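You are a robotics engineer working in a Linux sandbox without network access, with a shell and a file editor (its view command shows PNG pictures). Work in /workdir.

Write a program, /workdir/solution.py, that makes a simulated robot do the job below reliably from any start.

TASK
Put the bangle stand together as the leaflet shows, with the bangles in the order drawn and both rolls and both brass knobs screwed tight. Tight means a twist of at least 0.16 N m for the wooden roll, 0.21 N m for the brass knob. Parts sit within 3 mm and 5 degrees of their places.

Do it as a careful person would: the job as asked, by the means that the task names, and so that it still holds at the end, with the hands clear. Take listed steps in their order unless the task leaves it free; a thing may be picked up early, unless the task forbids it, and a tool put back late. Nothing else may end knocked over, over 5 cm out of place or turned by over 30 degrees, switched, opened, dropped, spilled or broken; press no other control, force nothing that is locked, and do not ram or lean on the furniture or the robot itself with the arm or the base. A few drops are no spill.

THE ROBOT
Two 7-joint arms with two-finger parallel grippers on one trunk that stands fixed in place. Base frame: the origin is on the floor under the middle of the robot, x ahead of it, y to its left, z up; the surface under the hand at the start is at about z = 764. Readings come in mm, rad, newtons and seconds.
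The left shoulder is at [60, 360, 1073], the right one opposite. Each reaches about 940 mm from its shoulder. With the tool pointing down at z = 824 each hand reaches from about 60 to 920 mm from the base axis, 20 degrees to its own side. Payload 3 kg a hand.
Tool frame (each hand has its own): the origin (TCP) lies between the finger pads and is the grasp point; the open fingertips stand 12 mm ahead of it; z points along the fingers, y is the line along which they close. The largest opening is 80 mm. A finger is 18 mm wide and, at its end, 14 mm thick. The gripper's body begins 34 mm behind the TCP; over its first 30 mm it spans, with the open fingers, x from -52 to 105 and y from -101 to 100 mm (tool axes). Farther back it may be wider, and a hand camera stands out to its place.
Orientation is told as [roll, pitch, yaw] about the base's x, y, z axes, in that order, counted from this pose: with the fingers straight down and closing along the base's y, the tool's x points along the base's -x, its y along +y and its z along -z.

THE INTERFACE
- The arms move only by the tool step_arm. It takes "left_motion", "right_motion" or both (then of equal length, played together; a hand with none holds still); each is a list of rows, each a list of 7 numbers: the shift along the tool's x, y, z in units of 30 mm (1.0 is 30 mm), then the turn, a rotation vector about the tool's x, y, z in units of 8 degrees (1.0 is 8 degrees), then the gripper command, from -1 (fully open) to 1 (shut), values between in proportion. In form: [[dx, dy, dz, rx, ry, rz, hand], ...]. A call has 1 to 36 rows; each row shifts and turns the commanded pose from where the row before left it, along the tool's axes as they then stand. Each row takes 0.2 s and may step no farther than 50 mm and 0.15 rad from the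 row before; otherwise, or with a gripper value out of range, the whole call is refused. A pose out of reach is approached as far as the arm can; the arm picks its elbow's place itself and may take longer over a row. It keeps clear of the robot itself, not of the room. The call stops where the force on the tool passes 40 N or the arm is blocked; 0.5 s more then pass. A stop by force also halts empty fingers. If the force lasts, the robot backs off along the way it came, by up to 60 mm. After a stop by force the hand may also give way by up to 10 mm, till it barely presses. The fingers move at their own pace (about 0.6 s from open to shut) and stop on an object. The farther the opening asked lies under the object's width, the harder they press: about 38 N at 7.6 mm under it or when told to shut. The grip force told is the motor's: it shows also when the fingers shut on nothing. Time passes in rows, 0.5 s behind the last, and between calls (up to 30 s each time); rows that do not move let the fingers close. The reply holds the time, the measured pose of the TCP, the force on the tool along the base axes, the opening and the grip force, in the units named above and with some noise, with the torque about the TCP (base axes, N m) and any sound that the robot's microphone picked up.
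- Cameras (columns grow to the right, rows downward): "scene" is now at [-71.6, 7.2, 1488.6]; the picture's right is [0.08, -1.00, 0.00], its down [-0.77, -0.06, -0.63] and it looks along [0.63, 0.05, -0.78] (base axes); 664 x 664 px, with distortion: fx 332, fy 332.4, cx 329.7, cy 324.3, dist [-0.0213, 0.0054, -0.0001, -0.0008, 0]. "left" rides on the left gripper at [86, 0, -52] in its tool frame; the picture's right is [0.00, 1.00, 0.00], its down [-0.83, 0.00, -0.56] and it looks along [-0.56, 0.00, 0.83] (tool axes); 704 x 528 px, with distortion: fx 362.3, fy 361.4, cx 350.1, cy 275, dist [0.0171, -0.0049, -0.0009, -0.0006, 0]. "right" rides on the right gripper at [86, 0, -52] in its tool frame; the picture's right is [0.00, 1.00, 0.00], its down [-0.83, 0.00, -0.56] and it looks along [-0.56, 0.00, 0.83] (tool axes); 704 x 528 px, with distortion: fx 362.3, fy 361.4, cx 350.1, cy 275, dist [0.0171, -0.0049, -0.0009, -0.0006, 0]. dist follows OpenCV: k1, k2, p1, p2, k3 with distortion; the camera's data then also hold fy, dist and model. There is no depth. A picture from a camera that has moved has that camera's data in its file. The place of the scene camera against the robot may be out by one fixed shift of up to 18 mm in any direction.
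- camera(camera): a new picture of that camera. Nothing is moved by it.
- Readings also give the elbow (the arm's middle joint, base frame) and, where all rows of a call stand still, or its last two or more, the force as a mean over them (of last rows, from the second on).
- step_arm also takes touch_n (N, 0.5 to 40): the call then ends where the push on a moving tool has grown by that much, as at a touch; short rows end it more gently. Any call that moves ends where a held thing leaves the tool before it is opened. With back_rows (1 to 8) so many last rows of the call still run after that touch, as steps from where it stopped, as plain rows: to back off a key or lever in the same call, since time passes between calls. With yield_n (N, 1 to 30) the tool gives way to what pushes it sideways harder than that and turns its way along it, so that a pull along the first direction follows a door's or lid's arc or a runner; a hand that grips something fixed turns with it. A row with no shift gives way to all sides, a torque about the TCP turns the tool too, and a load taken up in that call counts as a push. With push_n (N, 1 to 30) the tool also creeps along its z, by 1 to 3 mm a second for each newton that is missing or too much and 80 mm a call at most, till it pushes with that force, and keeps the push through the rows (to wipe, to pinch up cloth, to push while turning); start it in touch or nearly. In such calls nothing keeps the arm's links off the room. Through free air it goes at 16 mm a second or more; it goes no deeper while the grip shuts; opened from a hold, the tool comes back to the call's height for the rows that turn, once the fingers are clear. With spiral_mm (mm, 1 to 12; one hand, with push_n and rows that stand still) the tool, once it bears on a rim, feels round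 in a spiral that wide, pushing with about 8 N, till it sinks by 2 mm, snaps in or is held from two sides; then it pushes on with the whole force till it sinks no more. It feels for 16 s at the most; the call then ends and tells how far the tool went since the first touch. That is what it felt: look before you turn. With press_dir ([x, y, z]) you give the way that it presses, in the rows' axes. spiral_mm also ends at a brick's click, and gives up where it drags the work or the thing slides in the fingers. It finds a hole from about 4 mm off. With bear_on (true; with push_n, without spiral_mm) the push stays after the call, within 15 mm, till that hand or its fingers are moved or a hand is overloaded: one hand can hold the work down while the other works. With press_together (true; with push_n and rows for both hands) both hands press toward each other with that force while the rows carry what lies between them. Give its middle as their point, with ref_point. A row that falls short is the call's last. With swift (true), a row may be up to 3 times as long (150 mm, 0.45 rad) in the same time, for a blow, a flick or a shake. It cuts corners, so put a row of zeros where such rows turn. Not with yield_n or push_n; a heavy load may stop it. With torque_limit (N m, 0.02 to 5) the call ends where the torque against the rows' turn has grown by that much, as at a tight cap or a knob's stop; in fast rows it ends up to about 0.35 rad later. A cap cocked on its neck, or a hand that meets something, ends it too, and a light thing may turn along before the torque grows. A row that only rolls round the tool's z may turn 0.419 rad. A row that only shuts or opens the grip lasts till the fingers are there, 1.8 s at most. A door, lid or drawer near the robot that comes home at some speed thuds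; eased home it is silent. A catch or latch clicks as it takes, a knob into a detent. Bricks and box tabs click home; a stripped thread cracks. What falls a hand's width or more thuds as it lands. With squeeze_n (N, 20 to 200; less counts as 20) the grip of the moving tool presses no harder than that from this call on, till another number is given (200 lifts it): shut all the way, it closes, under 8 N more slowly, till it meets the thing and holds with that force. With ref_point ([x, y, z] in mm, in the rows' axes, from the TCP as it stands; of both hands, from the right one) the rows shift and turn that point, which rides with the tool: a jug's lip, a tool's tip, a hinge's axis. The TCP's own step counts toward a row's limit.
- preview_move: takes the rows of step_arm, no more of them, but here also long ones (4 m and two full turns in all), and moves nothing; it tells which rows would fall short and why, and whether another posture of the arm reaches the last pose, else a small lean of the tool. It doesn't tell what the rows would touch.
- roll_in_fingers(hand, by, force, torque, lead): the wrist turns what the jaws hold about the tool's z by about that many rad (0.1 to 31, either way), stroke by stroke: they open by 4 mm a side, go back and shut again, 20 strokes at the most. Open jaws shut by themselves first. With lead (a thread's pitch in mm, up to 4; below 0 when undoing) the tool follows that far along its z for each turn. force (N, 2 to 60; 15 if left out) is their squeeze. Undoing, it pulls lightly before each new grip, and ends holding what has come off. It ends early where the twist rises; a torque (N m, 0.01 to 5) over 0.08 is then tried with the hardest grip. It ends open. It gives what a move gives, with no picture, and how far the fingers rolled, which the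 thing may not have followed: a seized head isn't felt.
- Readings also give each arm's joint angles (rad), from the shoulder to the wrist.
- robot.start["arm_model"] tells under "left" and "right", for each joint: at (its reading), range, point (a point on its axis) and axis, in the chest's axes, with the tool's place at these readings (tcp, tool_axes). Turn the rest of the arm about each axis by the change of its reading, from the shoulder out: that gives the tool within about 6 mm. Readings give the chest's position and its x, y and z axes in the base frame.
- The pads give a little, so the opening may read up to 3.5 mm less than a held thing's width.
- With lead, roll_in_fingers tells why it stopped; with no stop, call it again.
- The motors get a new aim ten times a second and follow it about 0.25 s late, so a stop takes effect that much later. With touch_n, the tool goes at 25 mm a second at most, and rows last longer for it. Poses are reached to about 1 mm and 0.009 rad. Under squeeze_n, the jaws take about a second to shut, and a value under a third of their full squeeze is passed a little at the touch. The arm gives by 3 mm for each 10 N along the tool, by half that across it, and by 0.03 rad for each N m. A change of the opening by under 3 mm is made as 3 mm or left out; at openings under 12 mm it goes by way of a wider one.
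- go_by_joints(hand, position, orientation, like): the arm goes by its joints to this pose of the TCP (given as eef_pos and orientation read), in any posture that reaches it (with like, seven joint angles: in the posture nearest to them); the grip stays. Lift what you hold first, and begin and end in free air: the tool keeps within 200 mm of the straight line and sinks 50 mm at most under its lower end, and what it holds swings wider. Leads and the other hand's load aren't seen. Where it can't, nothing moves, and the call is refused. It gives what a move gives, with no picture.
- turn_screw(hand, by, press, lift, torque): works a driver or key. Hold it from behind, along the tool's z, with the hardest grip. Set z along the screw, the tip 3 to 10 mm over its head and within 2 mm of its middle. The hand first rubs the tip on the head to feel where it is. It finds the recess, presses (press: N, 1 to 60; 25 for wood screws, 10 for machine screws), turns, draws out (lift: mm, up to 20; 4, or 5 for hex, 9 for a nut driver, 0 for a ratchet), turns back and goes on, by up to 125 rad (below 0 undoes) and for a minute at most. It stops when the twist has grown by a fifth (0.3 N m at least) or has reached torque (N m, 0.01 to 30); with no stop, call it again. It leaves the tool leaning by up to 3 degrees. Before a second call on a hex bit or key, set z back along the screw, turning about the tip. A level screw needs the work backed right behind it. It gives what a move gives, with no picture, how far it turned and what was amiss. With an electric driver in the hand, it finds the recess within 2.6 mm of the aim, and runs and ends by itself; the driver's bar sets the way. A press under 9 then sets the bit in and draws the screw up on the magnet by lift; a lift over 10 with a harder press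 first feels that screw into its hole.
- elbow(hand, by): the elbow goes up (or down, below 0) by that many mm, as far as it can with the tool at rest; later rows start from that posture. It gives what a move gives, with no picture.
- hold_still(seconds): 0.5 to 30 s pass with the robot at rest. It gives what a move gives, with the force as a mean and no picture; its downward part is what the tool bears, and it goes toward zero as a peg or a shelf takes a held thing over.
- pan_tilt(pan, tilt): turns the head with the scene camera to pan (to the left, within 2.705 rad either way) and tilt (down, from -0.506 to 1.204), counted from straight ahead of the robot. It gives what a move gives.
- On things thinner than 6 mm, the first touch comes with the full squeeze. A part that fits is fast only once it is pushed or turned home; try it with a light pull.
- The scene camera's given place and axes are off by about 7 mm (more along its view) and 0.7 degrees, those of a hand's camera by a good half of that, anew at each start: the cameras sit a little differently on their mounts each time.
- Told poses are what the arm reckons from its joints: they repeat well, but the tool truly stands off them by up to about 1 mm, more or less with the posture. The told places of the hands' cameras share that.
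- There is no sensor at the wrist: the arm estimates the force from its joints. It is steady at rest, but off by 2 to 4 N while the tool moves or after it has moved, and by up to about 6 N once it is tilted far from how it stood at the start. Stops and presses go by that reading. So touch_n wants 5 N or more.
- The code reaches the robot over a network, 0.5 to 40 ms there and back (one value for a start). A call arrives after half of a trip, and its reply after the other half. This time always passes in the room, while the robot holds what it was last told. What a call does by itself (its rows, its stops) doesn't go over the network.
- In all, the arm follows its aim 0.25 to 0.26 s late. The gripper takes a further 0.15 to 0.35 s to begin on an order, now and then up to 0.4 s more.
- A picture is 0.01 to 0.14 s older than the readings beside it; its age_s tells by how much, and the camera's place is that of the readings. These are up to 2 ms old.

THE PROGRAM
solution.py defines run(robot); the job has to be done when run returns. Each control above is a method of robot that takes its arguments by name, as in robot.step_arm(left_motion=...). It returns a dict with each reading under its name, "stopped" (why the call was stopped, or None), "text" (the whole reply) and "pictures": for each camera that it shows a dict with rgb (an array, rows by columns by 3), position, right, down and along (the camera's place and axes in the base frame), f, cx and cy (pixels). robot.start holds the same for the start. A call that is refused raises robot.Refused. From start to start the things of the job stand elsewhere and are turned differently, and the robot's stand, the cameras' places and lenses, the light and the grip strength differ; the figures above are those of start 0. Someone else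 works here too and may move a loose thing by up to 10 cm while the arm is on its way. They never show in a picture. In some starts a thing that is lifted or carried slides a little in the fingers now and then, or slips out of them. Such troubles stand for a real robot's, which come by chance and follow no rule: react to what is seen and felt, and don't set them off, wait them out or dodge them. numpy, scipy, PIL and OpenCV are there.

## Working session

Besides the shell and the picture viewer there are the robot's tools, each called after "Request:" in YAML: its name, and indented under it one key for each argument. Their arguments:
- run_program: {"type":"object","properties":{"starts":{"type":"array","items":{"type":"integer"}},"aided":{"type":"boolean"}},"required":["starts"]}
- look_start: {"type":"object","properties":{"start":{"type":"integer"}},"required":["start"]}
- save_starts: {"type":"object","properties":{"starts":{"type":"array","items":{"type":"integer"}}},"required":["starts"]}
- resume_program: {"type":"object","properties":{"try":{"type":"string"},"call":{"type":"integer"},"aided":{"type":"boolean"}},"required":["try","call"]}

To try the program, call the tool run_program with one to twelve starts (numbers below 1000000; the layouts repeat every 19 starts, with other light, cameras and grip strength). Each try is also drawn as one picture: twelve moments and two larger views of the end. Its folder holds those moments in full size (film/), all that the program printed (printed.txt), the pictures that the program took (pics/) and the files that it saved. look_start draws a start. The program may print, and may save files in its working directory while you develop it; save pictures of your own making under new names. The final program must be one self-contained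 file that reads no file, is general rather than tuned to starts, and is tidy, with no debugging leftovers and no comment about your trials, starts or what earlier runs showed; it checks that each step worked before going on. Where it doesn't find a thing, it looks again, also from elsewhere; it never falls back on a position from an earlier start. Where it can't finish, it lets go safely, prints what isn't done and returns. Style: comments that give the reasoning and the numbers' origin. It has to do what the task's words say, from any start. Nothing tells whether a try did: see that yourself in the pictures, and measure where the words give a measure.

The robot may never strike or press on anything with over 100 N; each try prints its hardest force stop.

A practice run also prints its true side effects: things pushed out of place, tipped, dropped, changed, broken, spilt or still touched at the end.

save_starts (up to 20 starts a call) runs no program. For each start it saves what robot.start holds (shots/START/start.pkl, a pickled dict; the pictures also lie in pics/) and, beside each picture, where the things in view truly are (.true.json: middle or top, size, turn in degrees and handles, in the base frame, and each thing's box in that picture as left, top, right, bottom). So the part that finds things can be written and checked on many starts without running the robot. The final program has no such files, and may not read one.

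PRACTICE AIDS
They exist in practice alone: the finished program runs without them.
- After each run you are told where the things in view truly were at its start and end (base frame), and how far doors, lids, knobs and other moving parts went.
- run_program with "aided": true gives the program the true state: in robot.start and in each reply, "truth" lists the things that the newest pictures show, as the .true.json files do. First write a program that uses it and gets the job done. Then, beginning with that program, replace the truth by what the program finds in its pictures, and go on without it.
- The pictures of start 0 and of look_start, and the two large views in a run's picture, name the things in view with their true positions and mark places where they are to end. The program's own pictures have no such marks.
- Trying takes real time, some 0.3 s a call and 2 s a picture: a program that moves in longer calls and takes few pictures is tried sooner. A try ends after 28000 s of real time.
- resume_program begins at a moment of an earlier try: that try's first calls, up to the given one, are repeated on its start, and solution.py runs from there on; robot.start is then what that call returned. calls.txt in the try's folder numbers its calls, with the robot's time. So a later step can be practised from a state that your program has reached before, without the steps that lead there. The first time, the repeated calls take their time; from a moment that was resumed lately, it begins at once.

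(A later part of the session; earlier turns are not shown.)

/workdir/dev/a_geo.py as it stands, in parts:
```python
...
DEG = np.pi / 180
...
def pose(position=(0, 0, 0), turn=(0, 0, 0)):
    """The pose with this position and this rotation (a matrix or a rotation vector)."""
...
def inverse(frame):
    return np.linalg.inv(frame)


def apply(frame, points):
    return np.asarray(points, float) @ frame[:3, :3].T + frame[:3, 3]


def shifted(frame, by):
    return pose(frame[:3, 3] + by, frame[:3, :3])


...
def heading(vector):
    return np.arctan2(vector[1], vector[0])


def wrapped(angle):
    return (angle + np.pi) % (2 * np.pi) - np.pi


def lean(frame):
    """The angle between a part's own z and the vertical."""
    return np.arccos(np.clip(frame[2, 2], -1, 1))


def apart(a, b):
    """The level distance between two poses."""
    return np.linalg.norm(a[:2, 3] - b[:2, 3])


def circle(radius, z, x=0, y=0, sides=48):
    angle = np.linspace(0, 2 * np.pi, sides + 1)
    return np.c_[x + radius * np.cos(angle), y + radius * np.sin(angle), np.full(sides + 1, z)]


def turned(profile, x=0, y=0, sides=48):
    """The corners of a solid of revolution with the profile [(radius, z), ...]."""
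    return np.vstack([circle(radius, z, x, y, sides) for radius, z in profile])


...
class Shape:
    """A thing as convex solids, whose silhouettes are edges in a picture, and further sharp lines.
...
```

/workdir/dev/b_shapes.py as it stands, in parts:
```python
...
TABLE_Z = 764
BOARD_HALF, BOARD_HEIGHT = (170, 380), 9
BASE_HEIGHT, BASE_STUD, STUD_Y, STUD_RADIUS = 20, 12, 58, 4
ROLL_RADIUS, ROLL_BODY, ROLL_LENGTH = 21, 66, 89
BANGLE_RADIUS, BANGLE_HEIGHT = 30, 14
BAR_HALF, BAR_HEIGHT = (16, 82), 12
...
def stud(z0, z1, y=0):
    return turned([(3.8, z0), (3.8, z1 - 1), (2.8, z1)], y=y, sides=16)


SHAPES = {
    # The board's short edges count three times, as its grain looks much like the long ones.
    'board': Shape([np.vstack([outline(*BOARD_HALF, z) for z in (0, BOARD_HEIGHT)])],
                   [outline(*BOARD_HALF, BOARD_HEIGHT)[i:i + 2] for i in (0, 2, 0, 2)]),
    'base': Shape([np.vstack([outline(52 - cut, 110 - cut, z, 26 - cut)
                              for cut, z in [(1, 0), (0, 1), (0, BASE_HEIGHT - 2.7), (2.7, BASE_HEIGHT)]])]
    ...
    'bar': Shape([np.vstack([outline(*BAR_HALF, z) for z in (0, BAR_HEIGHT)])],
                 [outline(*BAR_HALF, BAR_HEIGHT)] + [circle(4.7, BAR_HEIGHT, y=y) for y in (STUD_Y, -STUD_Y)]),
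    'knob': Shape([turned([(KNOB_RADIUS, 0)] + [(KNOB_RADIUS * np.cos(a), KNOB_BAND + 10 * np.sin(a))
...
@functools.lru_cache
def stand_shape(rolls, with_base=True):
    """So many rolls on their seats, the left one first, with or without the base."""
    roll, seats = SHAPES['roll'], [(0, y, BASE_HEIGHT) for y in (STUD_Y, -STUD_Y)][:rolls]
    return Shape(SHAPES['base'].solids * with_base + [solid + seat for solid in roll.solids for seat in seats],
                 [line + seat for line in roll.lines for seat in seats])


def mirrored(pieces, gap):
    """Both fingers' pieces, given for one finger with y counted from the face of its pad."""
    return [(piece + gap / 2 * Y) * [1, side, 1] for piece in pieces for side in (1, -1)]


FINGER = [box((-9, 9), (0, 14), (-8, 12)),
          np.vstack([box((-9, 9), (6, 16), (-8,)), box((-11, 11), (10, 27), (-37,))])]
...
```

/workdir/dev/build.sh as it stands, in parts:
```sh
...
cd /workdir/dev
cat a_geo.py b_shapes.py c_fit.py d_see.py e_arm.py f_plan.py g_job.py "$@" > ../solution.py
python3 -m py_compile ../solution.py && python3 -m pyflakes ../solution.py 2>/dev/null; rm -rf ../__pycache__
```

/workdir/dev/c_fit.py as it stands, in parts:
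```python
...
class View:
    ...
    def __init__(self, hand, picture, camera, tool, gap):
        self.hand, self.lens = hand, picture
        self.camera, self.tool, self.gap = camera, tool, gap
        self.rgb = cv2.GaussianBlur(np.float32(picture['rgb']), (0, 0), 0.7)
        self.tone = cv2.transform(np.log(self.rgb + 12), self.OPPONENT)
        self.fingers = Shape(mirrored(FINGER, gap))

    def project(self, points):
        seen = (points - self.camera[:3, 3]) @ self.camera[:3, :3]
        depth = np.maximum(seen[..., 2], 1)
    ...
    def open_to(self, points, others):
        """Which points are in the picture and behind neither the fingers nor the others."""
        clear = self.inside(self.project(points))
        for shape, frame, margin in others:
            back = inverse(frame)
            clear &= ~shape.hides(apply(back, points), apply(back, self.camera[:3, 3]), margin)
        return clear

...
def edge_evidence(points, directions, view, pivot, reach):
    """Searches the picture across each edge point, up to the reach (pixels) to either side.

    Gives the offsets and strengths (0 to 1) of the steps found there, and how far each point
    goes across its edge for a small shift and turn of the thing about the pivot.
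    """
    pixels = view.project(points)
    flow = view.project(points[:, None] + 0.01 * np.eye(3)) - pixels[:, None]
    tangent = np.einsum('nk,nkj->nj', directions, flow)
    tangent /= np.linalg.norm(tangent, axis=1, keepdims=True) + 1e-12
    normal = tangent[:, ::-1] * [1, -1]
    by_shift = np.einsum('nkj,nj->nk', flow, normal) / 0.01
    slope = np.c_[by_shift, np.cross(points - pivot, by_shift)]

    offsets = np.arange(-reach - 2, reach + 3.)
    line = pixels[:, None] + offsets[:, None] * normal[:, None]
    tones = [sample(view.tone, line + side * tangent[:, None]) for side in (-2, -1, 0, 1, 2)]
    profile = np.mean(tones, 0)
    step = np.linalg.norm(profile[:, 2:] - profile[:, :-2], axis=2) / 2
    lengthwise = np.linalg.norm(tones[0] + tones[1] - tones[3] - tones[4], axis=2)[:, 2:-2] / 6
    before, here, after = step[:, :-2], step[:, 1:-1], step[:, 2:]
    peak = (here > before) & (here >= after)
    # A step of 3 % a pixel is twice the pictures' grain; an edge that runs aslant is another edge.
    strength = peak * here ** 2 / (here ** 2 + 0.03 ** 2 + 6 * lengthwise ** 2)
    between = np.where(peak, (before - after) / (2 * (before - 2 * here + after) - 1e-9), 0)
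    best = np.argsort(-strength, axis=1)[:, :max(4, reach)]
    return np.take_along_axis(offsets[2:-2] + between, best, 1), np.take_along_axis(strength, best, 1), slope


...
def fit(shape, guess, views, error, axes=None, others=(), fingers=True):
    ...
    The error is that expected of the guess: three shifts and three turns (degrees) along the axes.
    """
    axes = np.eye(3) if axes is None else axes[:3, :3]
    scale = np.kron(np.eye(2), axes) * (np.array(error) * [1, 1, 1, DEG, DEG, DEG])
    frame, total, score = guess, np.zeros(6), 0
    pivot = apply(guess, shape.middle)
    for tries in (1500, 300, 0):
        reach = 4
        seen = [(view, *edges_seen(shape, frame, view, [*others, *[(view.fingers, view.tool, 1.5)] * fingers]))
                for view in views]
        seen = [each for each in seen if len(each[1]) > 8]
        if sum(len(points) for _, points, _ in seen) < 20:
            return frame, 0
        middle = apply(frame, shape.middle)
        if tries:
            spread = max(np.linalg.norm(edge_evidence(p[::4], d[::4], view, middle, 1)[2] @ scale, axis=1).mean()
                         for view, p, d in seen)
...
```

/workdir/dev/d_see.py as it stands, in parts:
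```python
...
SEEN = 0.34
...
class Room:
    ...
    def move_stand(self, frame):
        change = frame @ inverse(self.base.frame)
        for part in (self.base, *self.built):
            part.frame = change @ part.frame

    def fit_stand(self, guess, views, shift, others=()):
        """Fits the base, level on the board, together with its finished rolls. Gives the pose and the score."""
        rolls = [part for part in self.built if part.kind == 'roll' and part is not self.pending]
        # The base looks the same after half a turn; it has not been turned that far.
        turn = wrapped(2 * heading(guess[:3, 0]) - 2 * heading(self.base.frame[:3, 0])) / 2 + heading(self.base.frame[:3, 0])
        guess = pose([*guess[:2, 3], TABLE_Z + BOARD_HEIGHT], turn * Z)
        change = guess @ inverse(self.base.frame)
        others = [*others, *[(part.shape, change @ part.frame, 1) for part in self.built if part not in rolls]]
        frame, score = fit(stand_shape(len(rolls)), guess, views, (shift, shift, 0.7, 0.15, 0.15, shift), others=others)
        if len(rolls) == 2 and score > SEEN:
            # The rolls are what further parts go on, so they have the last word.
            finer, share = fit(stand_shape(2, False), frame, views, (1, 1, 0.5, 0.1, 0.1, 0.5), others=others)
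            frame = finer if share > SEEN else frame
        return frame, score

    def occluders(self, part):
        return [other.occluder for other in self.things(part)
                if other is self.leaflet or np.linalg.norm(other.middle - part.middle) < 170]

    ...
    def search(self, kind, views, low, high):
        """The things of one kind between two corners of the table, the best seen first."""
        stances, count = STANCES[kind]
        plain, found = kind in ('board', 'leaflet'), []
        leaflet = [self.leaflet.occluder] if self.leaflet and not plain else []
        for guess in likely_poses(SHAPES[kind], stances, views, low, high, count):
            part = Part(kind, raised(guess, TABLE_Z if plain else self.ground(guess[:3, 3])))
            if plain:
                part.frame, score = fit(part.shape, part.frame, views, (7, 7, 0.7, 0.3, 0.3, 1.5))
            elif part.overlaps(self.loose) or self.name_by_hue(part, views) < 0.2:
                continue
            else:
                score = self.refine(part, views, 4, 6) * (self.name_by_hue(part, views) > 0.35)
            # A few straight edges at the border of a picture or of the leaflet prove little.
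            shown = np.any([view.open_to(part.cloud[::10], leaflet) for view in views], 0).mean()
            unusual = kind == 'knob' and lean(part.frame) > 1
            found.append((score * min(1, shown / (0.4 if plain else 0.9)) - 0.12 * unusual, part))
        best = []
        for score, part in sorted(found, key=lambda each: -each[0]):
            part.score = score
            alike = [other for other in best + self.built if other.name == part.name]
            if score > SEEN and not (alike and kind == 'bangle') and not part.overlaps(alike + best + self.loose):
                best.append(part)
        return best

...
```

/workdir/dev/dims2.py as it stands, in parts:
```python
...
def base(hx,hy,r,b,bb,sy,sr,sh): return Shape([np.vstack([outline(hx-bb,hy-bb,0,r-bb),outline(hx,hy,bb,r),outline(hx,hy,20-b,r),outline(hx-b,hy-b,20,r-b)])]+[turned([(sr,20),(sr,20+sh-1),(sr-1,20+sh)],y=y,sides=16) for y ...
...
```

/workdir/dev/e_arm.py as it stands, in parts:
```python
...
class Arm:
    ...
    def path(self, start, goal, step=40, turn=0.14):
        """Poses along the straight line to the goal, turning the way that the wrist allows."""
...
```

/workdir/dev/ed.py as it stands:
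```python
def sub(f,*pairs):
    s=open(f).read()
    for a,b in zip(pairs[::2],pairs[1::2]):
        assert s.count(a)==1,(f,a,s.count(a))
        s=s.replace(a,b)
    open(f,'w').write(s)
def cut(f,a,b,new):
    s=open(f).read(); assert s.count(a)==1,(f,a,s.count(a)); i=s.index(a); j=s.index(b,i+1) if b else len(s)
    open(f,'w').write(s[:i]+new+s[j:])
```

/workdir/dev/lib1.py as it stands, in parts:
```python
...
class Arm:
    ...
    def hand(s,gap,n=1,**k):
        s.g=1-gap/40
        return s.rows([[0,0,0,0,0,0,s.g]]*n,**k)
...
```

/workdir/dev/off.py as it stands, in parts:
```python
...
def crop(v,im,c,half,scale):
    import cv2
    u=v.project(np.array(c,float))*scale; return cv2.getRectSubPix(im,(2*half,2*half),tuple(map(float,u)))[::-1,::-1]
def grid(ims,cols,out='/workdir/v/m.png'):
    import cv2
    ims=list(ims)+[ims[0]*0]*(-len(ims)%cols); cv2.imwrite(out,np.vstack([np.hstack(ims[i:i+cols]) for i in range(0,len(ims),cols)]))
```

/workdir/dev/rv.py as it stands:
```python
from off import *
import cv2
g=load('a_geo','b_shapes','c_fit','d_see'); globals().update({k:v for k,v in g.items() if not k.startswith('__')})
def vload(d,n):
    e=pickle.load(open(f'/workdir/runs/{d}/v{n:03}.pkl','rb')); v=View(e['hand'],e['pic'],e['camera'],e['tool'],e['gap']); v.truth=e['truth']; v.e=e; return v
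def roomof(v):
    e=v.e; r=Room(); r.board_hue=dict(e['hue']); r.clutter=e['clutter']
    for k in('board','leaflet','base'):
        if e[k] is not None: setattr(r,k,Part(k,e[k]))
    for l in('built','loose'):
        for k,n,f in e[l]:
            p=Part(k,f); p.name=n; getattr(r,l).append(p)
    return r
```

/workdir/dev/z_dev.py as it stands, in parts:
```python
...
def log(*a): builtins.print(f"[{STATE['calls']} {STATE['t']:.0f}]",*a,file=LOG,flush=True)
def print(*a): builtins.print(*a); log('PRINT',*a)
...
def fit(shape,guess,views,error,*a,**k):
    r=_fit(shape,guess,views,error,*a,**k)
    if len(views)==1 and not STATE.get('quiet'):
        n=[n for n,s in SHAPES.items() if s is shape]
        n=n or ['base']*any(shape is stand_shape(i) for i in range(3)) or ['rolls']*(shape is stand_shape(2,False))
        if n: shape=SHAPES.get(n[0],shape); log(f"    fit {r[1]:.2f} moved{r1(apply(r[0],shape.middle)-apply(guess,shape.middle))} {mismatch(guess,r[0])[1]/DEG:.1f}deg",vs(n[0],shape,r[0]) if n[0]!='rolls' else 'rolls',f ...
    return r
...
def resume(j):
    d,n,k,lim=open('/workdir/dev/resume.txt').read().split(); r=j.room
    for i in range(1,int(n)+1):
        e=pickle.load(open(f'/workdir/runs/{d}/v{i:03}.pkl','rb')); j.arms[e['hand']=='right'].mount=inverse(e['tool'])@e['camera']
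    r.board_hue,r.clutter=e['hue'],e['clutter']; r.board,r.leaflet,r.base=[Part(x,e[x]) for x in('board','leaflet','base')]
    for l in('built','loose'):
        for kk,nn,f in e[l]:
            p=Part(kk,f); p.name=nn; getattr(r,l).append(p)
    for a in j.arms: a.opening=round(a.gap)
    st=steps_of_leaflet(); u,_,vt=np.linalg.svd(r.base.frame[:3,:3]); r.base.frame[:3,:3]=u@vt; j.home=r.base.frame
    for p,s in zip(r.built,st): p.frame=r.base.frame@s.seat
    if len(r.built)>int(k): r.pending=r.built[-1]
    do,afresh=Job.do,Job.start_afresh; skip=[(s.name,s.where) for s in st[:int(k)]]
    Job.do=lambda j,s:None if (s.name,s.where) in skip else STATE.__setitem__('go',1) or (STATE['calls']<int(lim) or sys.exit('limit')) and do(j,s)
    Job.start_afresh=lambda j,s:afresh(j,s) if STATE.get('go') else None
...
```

View /workdir/v/m.png

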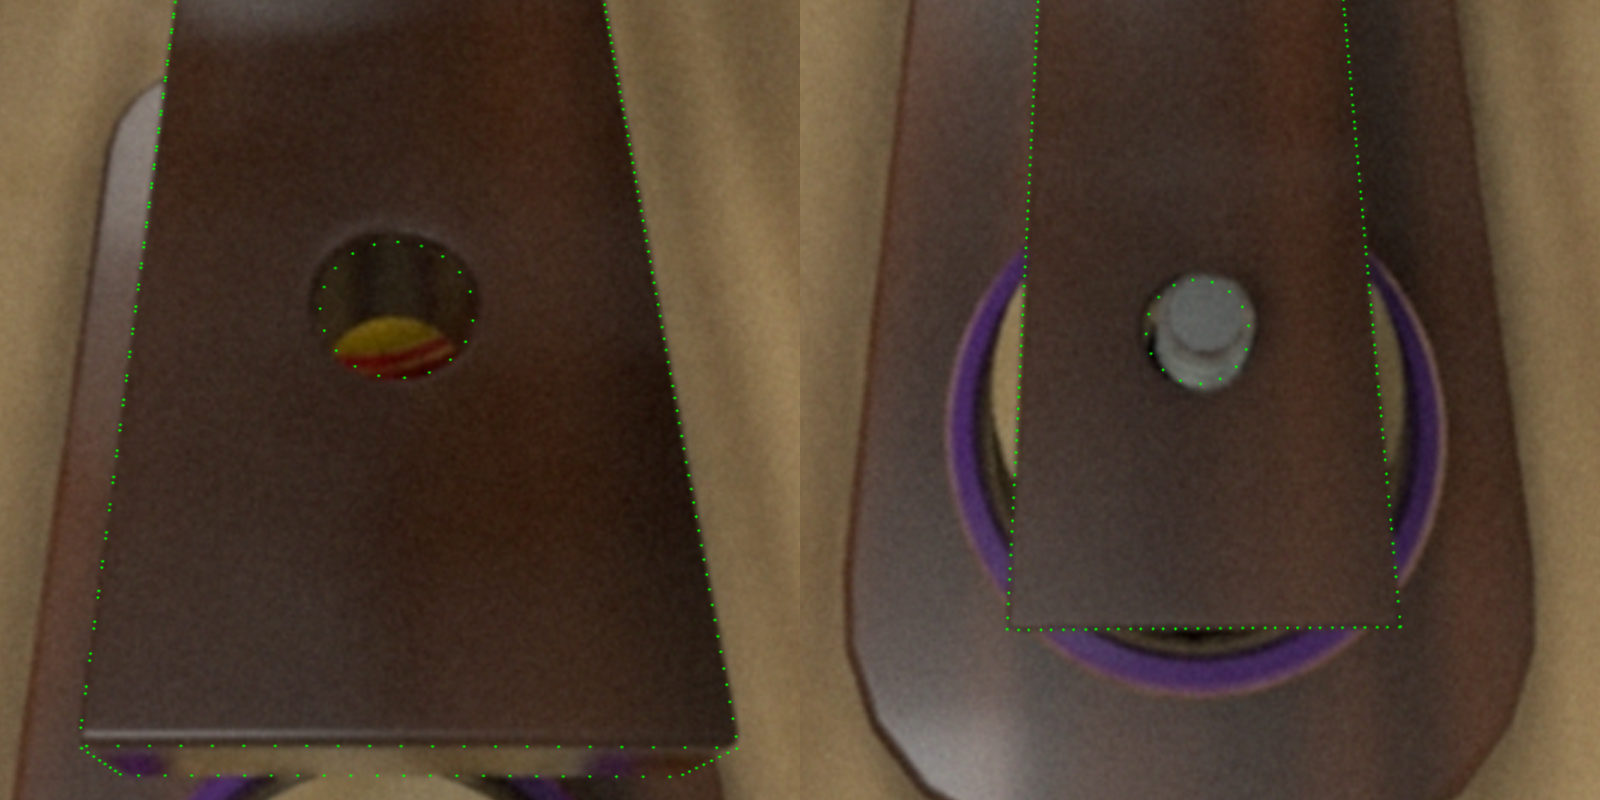

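```bash
cd /workdir/dev; mkdir -p bak14; cp a_geo.py b_shapes.py c_fit.py d_see.py e_arm.py f_plan.py g_job.py z_dev.py bak14/
cat > /tmp/e1.py <<'E'
import sys; sys.path.insert(0,'/workdir/dev')
from ed import *
sub('b_shapes.py',
"BASE_HEIGHT, BASE_STUD, STUD_Y, STUD_RADIUS = 20, 12, 58, 4\n","BASE_HEIGHT, BASE_STUD, STUD_Y, STUD_RADIUS, TIP_RADIUS = 20, 12, 58, 4.1, 3.1\n",
"    return turned([(3.8, z0), (3.8, z1 - 1), (2.8, z1)], y=y, sides=16)","    return turned([(STUD_RADIUS, z0), (STUD_RADIUS, z1 - 2), (TIP_RADIUS, z1)], y=y, sides=16)",
"[circle(4.7, BAR_HEIGHT, y=y)","[circle(5.2, BAR_HEIGHT, y=y)")
cut('b_shapes.py','def stand_shape','def mirrored','''def stand_shape(kinds):
    """Some of base, rolls (the left one first) and bar, on their seats, as one thing."""
    seats = {'base': [(0, 0, 0)], 'roll': [(0, y, BASE_HEIGHT) for y in (STUD_Y, -STUD_Y)],
             'bar': [(0, 0, BASE_HEIGHT + ROLL_BODY)]}
    placed = [(SHAPES[kind], seats[kind].pop(0)) for kind in kinds]
    return Shape([solid + seat for shape, seat in placed for solid in shape.solids],
                 [line + seat for shape, seat in placed for line in shape.lines])


''')
sub('c_fit.py',
"        self.fingers = Shape(mirrored(FINGER, gap))\n","        self.fingers = Shape(mirrored(FINGER, gap))\n        # What rides with the camera and hides things from it, as (shape, pose, margin).\n        self.riding = [(self.fingers, tool, 1.5)]\n",
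"[*others, *[(view.fingers, view.tool, 1.5)] * fingers]","[*others, *view.riding * fingers]",
"Which points are in the picture and behind neither the fingers nor the others.","Which points are in the picture and behind none of the others.")
cut('d_see.py','    def fit_stand','    def occluders','''    def fit_finished(self, kinds, guess, views, error):
        """Fits the stand's finished parts of some kinds as one thing. Gives the base's pose and the score."""
        fitted = [part for part in (self.base, *self.built) if part.kind in kinds and part is not self.pending]
        change = guess @ inverse(self.base.frame)
        others = [(part.shape, change @ part.frame, 1) for part in self.built if part not in fitted]
        return fit(stand_shape(tuple(part.kind for part in fitted)), guess, views, error, others=others)

    def fit_stand(self, guess, views, shift):
        """Fits the stand as standing level on the board. Gives the base's pose and the score."""
        # The base looks the same after half a turn; it has not been turned that far.
        turn = wrapped(2 * heading(guess[:3, 0]) - 2 * heading(self.base.frame[:3, 0])) / 2 + heading(self.base.frame[:3, 0])
        guess = pose([*guess[:2, 3], TABLE_Z + BOARD_HEIGHT], turn * Z)
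        frame, score = self.fit_finished(('base', 'roll', 'bar'), guess, views, (shift, shift, 0.7, 0.15, 0.15, shift))
        if len(self.built) > 2 and score > SEEN:
            # The rolls are what further parts go on, so they have the last word.
            finer, share = self.fit_finished(('roll',), frame, views, (1, 1, 0.5, 0.1, 0.1, 0.5))
            frame = finer if share > SEEN else frame
        return frame, score

''')
sub('d_see.py',"            part.score = score\n","")
E
python3 /tmp/e1.py
cat > /tmp/k3.py <<'E'
import sys; sys.path.insert(0,'/workdir/dev')
from rv import *
K=SHAPES['knob']
rng=np.random.default_rng(1)
res={k:[] for k in 'ABCDE'}
for d,ns in (('011_start23',range(30,80)),('011_start28',range(30,80)),('011_start33',range(30,80)),('014_start26',range(20,122))):
  for n in ns:
    try: v=vload(d,n)
    except FileNotFoundError: continue
    if not v.e['held'] or v.e['held'][0]!='knob' or not 905<v.tool[2,3]<925: continue
    r=roomof(v); tb=[t for t in v.truth if t['name'].endswith('base')]
    if not tb or tb[0]['centre'][2]>790: continue
    tb=tb[0]
    tk=min((t for t in v.truth if 'knob' in t['name']),key=lambda t:np.linalg.norm(np.subtract(t['centre'],v.tool[:3,3])))
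    tr=min((t for t in v.truth if 'roll' in t['name']),key=lambda t:np.linalg.norm(np.subtract(t['centre'],v.tool[:3,3])))
    if np.linalg.norm(np.subtract(tr['centre'],v.tool[:3,3])[:2])>15: continue
    tf=pose([*tb['centre'][:2],773],wrapped(2*np.radians(tb['yaw']+90))/2*Z)
    side=np.sign(apply(inverse(tf),v.tool[:3,3])[1])
    kf,ks=fit(K,v.tool@v.e['held'][1],[v],(2.5,.4,2.5,.3,1,.3),v.tool)
    kerr=apply(kf,K.middle)-tk['centre']
    g=shifted(tf,np.r_[rng.normal(size=2)*2.5+kerr[:2],0]); r.move_stand(g)
    v.riding.append((K,kf,1.5))
    out=f"{d[:3]}{d[-2:]} {n} {v.hand[0]} kerr{kerr.round(1)}"
    def rel(k,fr,sc):
        global out
        e=apply(fr,(0,58*side,109))-[*tr['centre'][:2],882]-kerr; e=v.tool[:3,:3].T@e; res[k].append(e); out+=f" {k}{sc:.2f}{e.round(1)}"
    a,sc=r.fit_stand(g,[v],3.5); rel('A',a,sc)
    b,sc=r.fit_finished(('roll',),a,[v],(1.5,1.5,2,.1,.1,1)); rel('B',b,sc)
    c,sc=r.fit_finished(('roll','bar'),a,[v],(1.5,1.5,2,.1,.1,1)); rel('C',c,sc)
    print(out,flush=True)
for k,e in res.items():
    if e: print(k,np.mean(e,0).round(1),np.std(e,0).round(1))
E
export OMP_NUM_THREADS=1 OPENBLAS_NUM_THREADS=1; python3 /tmp/k3.py
```

```text
01123 59 l kerr[ 0.4  0.9 -2.3] A0.71[ 0.9 -0.3 -0.5] B0.60[ 1.2 -0.4 -1.2] C0.70[ 0.7 -0.3  0.2]
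01123 60 l kerr[ 0.8  1.3 -2.6] A0.73[ 1.1  0.  -0.7] B0.62[ 1.7 -0.1 -1.7] C0.69[ 1.  -0.  -0.1]
01123 72 r kerr[-1.  -0.8 -1. ] A0.65[ 0.7 -0.1  0.7] B0.69[ 1.5 -0.4 -1.2] C0.71[0.2 0.4 1.6]
01123 73 r kerr[-1.4 -1.  -1.1] A0.67[ 1.1 -0.5  0.8] B0.65[ 1.9 -0.8 -1.2] C0.72[ 0.7 -0.   1.5]
01128 61 l kerr[ 1.5  2.9 -2.1] A0.67[ 1.7  1.1 -0. ] B0.55[ 2.3  0.9 -1. ] C0.67[0.6 1.3 0.2]
01128 62 l kerr[ 1.8  3.  -3. ] A0.69[ 2.1  0.8 -1.5] B0.58[ 3.2  0.5 -3.2] C0.70[ 1.3  1.  -1.2]
01128 76 r kerr[-1.9 -1.  -2.6] A0.62[ 1.7 -0.4 -1.1] B0.60[ 1.9 -0.3 -1.5] C0.65[-0.5 -0.6  0.8]
01128 77 r kerr[-2.1 -0.6 -1.5] A0.63[ 1.4  0.  -0.4] B0.61[ 1.7  0.1 -0.7] C0.68[-0.7 -0.1  1.7]
01133 67 l kerr[ 0.3  1.2 -1.3] A0.74[ 0.1 -0.6  0.4] B0.72[ 1.1 -0.8 -1. ] C0.74[-0.4  0.1  0.9]
01133 68 l kerr[ 0.6  0.7 -0. ] A0.74[-0.1  0.1  1.5] B0.67[ 0.2 -0.1  1.1] C0.74[-0.1  0.6  1.7]
01426 32 l kerr[ 0.5  0.5 -1.6] A0.75[-0.   0.1  1.1] B0.75[ 0.9 -0.2 -0.4] C0.73[-0.6  0.8  1.4]
01426 33 l kerr[ 0.7  0.7 -1.7] A0.75[0.2 0.3 1.1] B0.74[ 1.2 -0.1 -0.6] C0.75[-0.2  1.   1.3]
01426 45 r kerr[ 0.1 -1.   1.3] A0.59[0.5 0.8 1.7] B0.57[ 3.1  0.1 -1.8] C0.65[-0.1 -1.1  1.8]
01426 46 r kerr[ 1.4 -1.3  2.3] A0.59[-0.9  0.3  3.2] B0.47[ 0.9 -0.2  0.5] C0.64[-1.7 -1.4  3.1]
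01426 47 r kerr[ 1.  -0.9  2.1] A0.55[-0.8  1.3  2.6] B0.59[ 1.8  0.6 -0.8] C0.61[-2.  -0.4  3.3]
01426 48 r kerr[ 0.9 -1.   1.9] A0.53[-0.5  1.3  2.3] B0.62[ 2.2  0.5 -1.1] C0.63[-1.4 -0.5  2.8]
01426 55 r kerr[ 0.6 -1.1  0.9] A0.61[ 0.5 -0.3  1.4] B0.62[ 2.5  0.5 -1.9] C0.66[-0.5 -0.7  1.4]
01426 56 r kerr[ 1.1 -0.5  2. ] A0.60[-0.8  1.9  2.8] B0.43[2.9 1.  2. ] C0.66[-1.3 -0.1  2.8]
01426 57 r kerr[ 1.6 -1.   2. ] A0.53[-1.8 -1.5  2.9] B0.50[ 1.4 -0.4 -0.6] C0.63[-2.2 -1.4  3.3]
01426 58 r kerr[ 1.4 -1.   1.9] A0.52[-1.4 -1.5  2.6] B0.50[ 1.7 -0.3 -0.7] C0.62[-1.7 -1.4  2.9]
01426 65 r kerr[ 0.8 -0.8  1.3] A0.62[-0.2 -1.2  1.9] B0.51[ 2.7  0.  -1.3] C0.66[-0.3 -1.1  1.8]
01426 66 r kerr[ 1.5 -0.4  1.8] A0.57[-2.4 -1.   3. ] B0.48[ 1.1 -0.  -0.6] C0.65[-2.6 -0.9  3.2]
01426 67 r kerr[ 0.4 -1.   0.3] A0.58[-0.7 -1.3  1.4] B0.41[ 2.1 -0.2 -1.2] C0.63[-0.8 -1.3  1.4]
01426 68 r kerr[ 1.1 -1.   1.7] A0.56[-0.2 -1.3  2.5] B0.49[ 1.8 -0.6 -0.5] C0.65[-0.5 -1.3  2.8]
01426 69 r kerr[ 1.  -1.   1.7] A0.55[-0.2 -1.3  2.6] B0.47[ 1.9 -0.5 -0.5] C0.66[-0.4 -1.2  2.8]
01426 76 r kerr[ 0.1 -1.2  1.2] A0.63[ 0.8 -1.3  2.4] B0.46[ 3.1 -0.5 -0.8] C0.68[ 0.9 -1.3  2.3]
01426 77 r kerr[ 0.7 -0.3  1.1] A0.59[ 0.2 -0.8  1.8] B0.47[ 1.9  0.1 -1. ] C0.66[-0.1 -0.7  2.1]
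01426 78 r kerr[ 0.7 -0.9  1.4] A0.57[ 0.9 -0.9  2.4] B0.44[ 1.8 -0.4  0. ] C0.67[ 0.8 -0.9  2.6]
01426 79 r kerr[ 0.  -0.8  1.4] A0.57[ 1.4 -0.6  2.1] B0.50[ 3.3  0.1 -1. ] C0.67[ 1.2 -0.5  2.4]
01426 80 r kerr[ 0.8 -0.7  1.2] A0.59[ 0.4 -0.7  2.2] B0.48[ 2.3 -0.  -0.9] C0.67[ 0.4 -0.7  2.2]
01426 81 r kerr[ 1.6 -0.6  1.5] A0.59[ 0.4 -0.6  1.1] B0.49[ 1.1 -0.4 -0.2] C0.67[-0.4 -1.1  2.4]
01426 82 r kerr[ 0.9 -1.   1.3] A0.55[ 0.7 -1.2  2.4] B0.49[ 2.5 -0.5 -0.8] C0.67[ 0.4 -1.2  2.7]
01426 83 r kerr[-0.1 -0.8  1.5] A0.59[ 2.  -0.6  0.9] B0.47[ 2.8 -0.3 -0.3] C0.66[ 0.8 -1.1  2.5]
01426 90 r kerr[ 0.7 -0.8  1.2] A0.64[ 0.5 -1.3  2.5] B0.52[ 2.6 -0.5 -1.1] C0.68[ 0.4 -1.2  2.3]
01426 91 r kerr[ 0.7 -0.6  1.5] A0.63[-0.3 -0.7  3. ] B0.48[ 2.2 -0.1 -0.5] C0.67[ 0.1 -0.7  2.6]
01426 92 r kerr[ 0.8 -0.5  1.3] A0.55[-0.2 -0.4  2.4] B0.47[ 2.1  0.1 -0.5] C0.65[-0.1 -0.4  2.5]
01426 93 r kerr[ 0.6 -1.3  1.6] A0.57[ 0.9 -1.2  2.6] B0.49[ 2.5 -0.6 -0.2] C0.68[ 0.5 -1.2  2.6]
01426 94 r kerr[ 1.1 -0.9  1.6] A0.56[-0.3 -1.6  2.3] B0.48[ 1.2 -0.9 -0.2] C0.69[-0.6 -1.6  2.7]
01426 103 r kerr[-0.1 -1.   0.9] A0.57[1.5 0.3 0.4] B0.58[ 2.8  0.2 -2. ] C0.64[ 2.1 -0.1  1. ]
01426 104 r kerr[ 1.3 -0.5  2.3] A0.59[0.2 0.6 2. ] B0.53[ 1.4  0.3 -0.1] C0.64[0.7 0.1 2.7]
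01426 105 r kerr[ 1.4 -0.5  2. ] A0.55[-0.8 -0.2  2.5] B0.48[ 1.   0.7 -0.9] C0.62[-1.  -0.1  2.7]
01426 106 r kerr[ 1.2 -0.7  1.9] A0.58[-0.6 -0.2  2.4] B0.50[ 1.1  0.6 -1. ] C0.63[-0.6 -0.2  2.4]
01426 113 r kerr[ 0.4 -1.6  1.3] A0.60[ 0.7 -0.8  2.1] B0.45[ 2.4 -0.  -1.3] C0.66[ 0.8 -0.7  2. ]
01426 114 r kerr[ 0.8 -0.7  1.7] A0.58[-0.   0.9  2.1] B0.47[ 1.4  0.7 -0.3] C0.64[ 0.2 -0.1  2.4]
01426 115 r kerr[ 1.8 -1.2  2.2] A0.56[ 0.5 -1.1  2.5] B0.49[ 1.8 -0.2 -0.4] C0.63[-0.1 -0.9  3.2]
01426 116 r kerr[ 1.  -0.7  1.7] A0.56[ 1.2 -0.1  2.3] B0.51[ 3.   0.5 -1.3] C0.64[ 1.1 -0.2  2.4]
01426 117 r kerr[ 0.8 -0.2  1.8] A0.58[3.6 0.5 1.8] B0.46[4.2 0.5 1.5] C0.63[1.7 0.1 2.3]
01426 118 r kerr[ 0.7 -0.4  1.6] A0.55[3.8 0.4 1.6] B0.48[4.1 0.4 1.1] C0.64[ 2.3 -0.1  1.9]
01426 119 r kerr[ 1.1 -0.6  1.5] A0.57[1.5 0.8 1.7] B0.44[ 3.1  0.6 -0.2] C0.62[-0.4 -0.2  2. ]
01426 120 r kerr[ 0.7 -1.2  2. ] A0.59[ 0.1 -0.8  2.6] B0.45[ 2.1  0.1 -1. ] C0.65[-0.  -0.8  2.7]
01426 121 r kerr[ 1.2 -1.   2.2] A0.59[ 2.6 -0.8  2.1] B0.51[ 3.4 -0.8  2.1] C0.65[ 0.7 -1.4  2.5]
A [ 0.5 -0.3  1.7] [1.2 0.8 1.1]
B [ 2.1 -0.  -0.6] [0.8 0.5 0.9]
C [-0.  -0.5  2.1] [1.  0.7 0.9]
```

```bash
cd /workdir/dev; export OMP_NUM_THREADS=1 OPENBLAS_NUM_THREADS=1; cat > /tmp/bar2.py <<'E'
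import sys; sys.path.insert(0,'/workdir/dev')
from rv import *
BAR=SHAPES['bar']; ims=[]
v=vload('014_start26',33)
print([t for t in v.truth if t['name'].endswith(('bar','knob','roll'))])
for d,n,y in (('014_start26',33,70),('014_start26',47,-70),('011_start33',68,70),('011_start23',60,70),('011_start23',73,-70),('011_start28',62,70)):
    v=vload(d,n); r=roomof(v)
    f=[p for p in r.built if p.kind=='bar'][0].frame
    im=cv2.resize(np.ascontiguousarray(v.lens['rgb'][:,:,::-1]),None,fx=3,fy=3,interpolation=cv2.INTER_CUBIC)
    im=np.uint8(255*(im/255)**0.6)
    ims.append(crop(v,im,apply(f,(0,y*.85,14)),300,3))
grid(ims,3)
E
python3 /tmp/bar2.py
```

```text
[{'name': 'top bar', 'centre': [601.0, -88.0, 865.0], 'size': [164.0, 32.0, 12.0], 'yaw': 90.0, 'tilt': 0, 'foot_top_z': [859.0, 871.0]}, {'name': 'wooden roll', 'centre': [601.0, -147.0, 838.0], 'size': [42.0, 42.0, 89.0], 'yaw': -85.0, 'tilt': 0, 'foot_top_z': [793.0, 882.0]}, {'name': 'wooden roll', 'centre': [602.0, -31.0, 838.0], 'size': [42.0, 42.0, 89.0], 'yaw': 116.0, 'tilt': 0, 'foot_top_z': [793.0, 882.0]}, {'name': 'brass knob', 'centre': [602.0, -32.0, 911.0], 'size': [28.0, 28.0, 21.0], 'yaw': -45.0, 'tilt': 3, 'foot_top_z': [899.0, 922.0]}, {'name': 'brass knob', 'centre': [710.0, -321.0, 783.0], 'size': [28.0, 28.0, 21.0], 'yaw': -89.0, 'tilt': 0, 'foot_top_z': [773.0, 794.0]}]
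```

View /workdir/v/m.png

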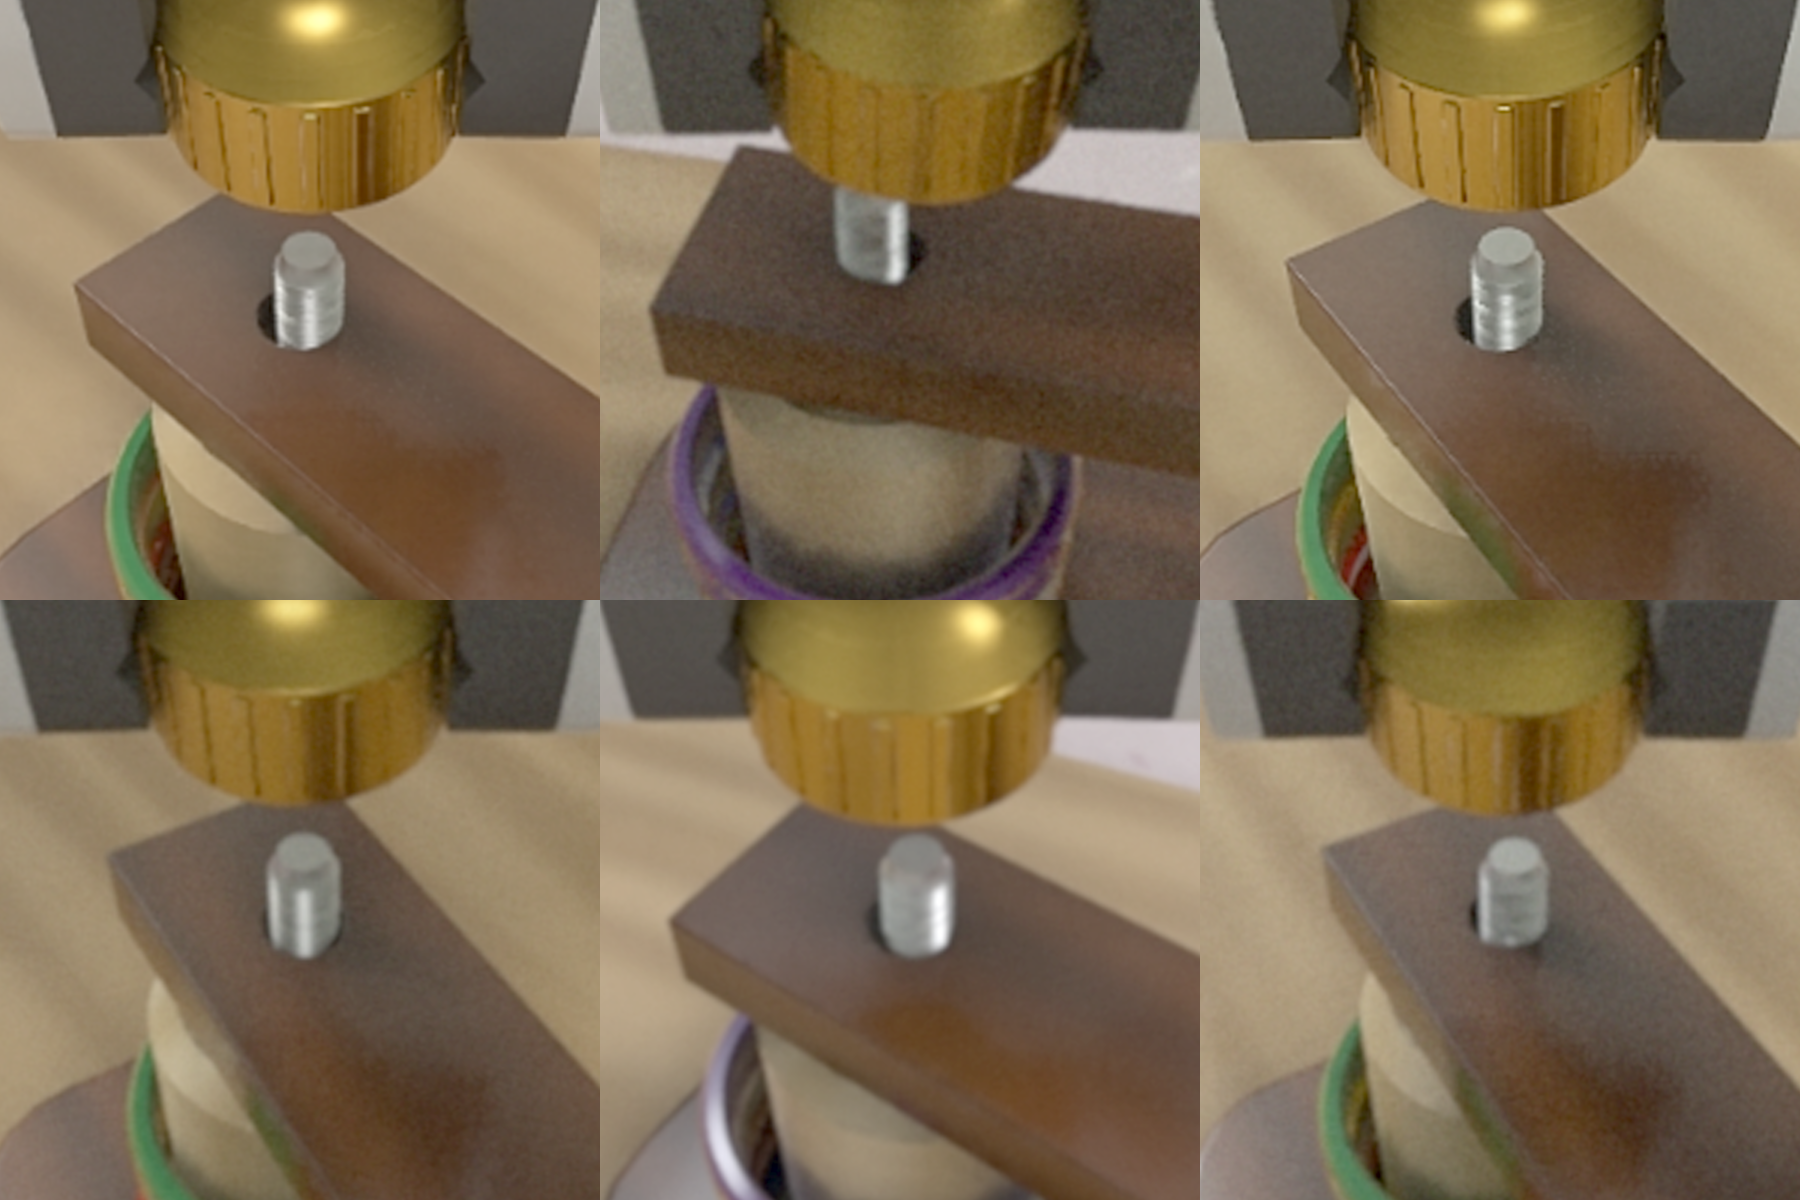

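```bash
cd /workdir/dev; export OMP_NUM_THREADS=1 OPENBLAS_NUM_THREADS=1; cat > /tmp/bias.py <<'E'
import sys; sys.path.insert(0,'/workdir/dev')
from rv import *
import glob,collections
res=collections.defaultdict(list)
for d in ('011_start23','011_start26','011_start28','011_start33','010_start97','014_start26'):
  N=len(glob.glob(f'/workdir/runs/{d}/v*.pkl')); cnt=collections.Counter()
  for n in range(1,N+1):
    v=vload(d,n)
    if not v.truth: continue
    if v.e['held']:
        k,h=v.e['held']; S=SHAPES[k]
        if cnt[k,v.hand]>5: continue
        f,s=fit(S,v.tool@h,[v],(2.5,.4,2.5,.7,4,.7),v.tool); tag='held'
    elif v.tool[2,3]<900 and v.tool[2,2]<-.99 and v.e['loose']:
        r=roomof(v); p=min(r.loose,key=lambda p:apart(p.frame,v.tool))
        if apart(p.frame,v.tool)>10 or lean(p.frame)>.3: continue
        k=p.kind; S=p.shape; f,s=fit(S,p.frame,[v],(4,4,.7,.3,.3,3)); f,s=fit(S,f,[v],(3,3,5,.3,.3,3)); tag='loose'
    else: continue
    c=apply(f,S.middle); t=min((t for t in v.truth if k in t['name'][-7:]),key=lambda t:np.linalg.norm(c-t['centre']),default=None)
    if t is None or s<.45 or np.linalg.norm(c-t['centre'])>8: continue
    if tag=='held': cnt[k,v.hand]+=1
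    e=v.tool[:3,:3].T@(c-t['centre']); res[k,tag,v.hand].append([*e,s,lean(f)/DEG-t['tilt']])
for k in sorted(res): print(k,len(res[k]),np.mean(res[k],0).round(2),np.std(res[k],0).round(2))
E
python3 /tmp/bias.py
cp c_fit.py /tmp/c_fit_old.py
python3 - <<'E'
import sys; sys.path.insert(0,'/workdir/dev')
from ed import *
sub('c_fit.py',
"    between = np.where(peak, (before - after) / (2 * (before - 2 * here + after) - 1e-9), 0)\n",
"""    # On a logarithmic scale a blurred edge seems shifted to its dark side; adding the brightness undoes that.
    logs = np.log(step + 1e-4)
    bend = np.maximum(2 * logs[:, 1:-1] - logs[:, :-2] - logs[:, 2:], 0.15)
    between = peak * (logs[:, 2:] - logs[:, :-2] + profile[:, 3:-1, 0] - profile[:, 1:-3, 0]) / (2 * bend)
""")
E
echo; python3 /tmp/bias.py
```

```text
('bangle', 'held', 'left') 15 [0.92 0.04 0.66 0.69 0.25] [0.44 0.42 0.6  0.06 0.37]
('bangle', 'held', 'right') 19 [0.77 0.13 0.32 0.69 0.12] [0.78 0.58 0.75 0.05 0.7 ]
('bangle', 'loose', 'left') 13 [ 0.27 -0.28  1.2   0.63  0.15] [0.59 0.28 0.77 0.06 0.1 ]
('bangle', 'loose', 'right') 16 [-0.17  0.05  1.61  0.62  0.2 ] [0.65 0.59 0.81 0.04 0.11]
('bar', 'held', 'left') 5 [ 0.29 -0.18  1.22  0.76  0.36] [0.49 0.19 0.16 0.06 0.21]
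('bar', 'held', 'right') 11 [-0.68  0.26  2.27  0.74 -0.3 ] [0.47 0.49 0.55 0.03 0.68]
('bar', 'loose', 'left') 2 [ 0.07 -0.24  1.49  0.74  0.04] [0.31 0.09 0.17 0.06 0.02]
('bar', 'loose', 'right') 8 [-0.6  -0.18  2.66  0.7   0.23] [0.47 0.43 0.8  0.04 0.14]
('knob', 'held', 'left') 8 [-1.36  0.15  1.73  0.68 -0.37] [0.97 0.17 0.97 0.03 2.89]
('knob', 'held', 'right') 20 [-0.93  0.55  0.21  0.68  0.53] [1.09 0.58 1.32 0.06 2.17]
('knob', 'loose', 'left') 4 [-0.73 -0.47  2.9   0.75  0.04] [0.53 0.26 1.04 0.03 0.04]
('knob', 'loose', 'right') 18 [-2.29 -0.55  1.82  0.73  0.38] [1.54 0.49 0.82 0.04 1.4 ]
('roll', 'held', 'left') 22 [ 0.09  0.15  0.83  0.68 -0.24] [0.37 0.46 0.57 0.07 0.37]
('roll', 'held', 'right') 19 [ 0.29 -0.29  0.5   0.64 -0.04] [0.65 0.59 0.55 0.08 0.66]

('bangle', 'held', 'left') 15 [1.16 0.04 0.47 0.68 0.32] [0.39 0.42 0.6  0.05 0.42]
('bangle', 'held', 'right') 19 [1.08 0.17 0.11 0.67 0.26] [0.7  0.58 0.73 0.04 0.76]
('bangle', 'loose', 'left') 13 [ 0.48 -0.23  0.99  0.64  0.14] [0.5  0.3  0.61 0.05 0.08]
('bangle', 'loose', 'right') 16 [0.01 0.1  1.24 0.65 0.15] [0.69 0.59 0.74 0.05 0.08]
('bar', 'held', 'left') 5 [ 0.25 -0.19  0.91  0.78  0.29] [0.5  0.19 0.17 0.05 0.06]
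('bar', 'held', 'right') 11 [-0.62  0.27  1.91  0.74 -0.34] [0.45 0.48 0.64 0.03 0.76]
('bar', 'loose', 'left') 2 [ 0.18 -0.3   1.27  0.75  0.03] [0.24 0.1  0.05 0.06 0.02]
('bar', 'loose', 'right') 8 [-0.48 -0.16  2.38  0.7   0.3 ] [0.47 0.45 0.62 0.03 0.1 ]
('knob', 'held', 'left') 8 [-0.89  0.1   1.37  0.7  -0.21] [0.98 0.18 0.97 0.03 2.89]
('knob', 'held', 'right') 20 [-0.29  0.51 -0.22  0.71  0.67] [1.1  0.58 1.3  0.04 2.42]
('knob', 'loose', 'left') 4 [-0.2  -0.5   2.01  0.76  0.04] [0.5  0.26 0.98 0.03 0.02]
('knob', 'loose', 'right') 18 [-1.82 -0.53  1.05  0.73  0.37] [1.55 0.47 0.81 0.05 1.4 ]
('roll', 'held', 'left') 22 [ 0.02  0.14  0.84  0.7  -0.23] [0.42 0.46 0.54 0.07 0.34]
('roll', 'held', 'right') 19 [ 0.27 -0.3   0.52  0.67 -0.04] [0.62 0.58 0.52 0.07 0.54]
```

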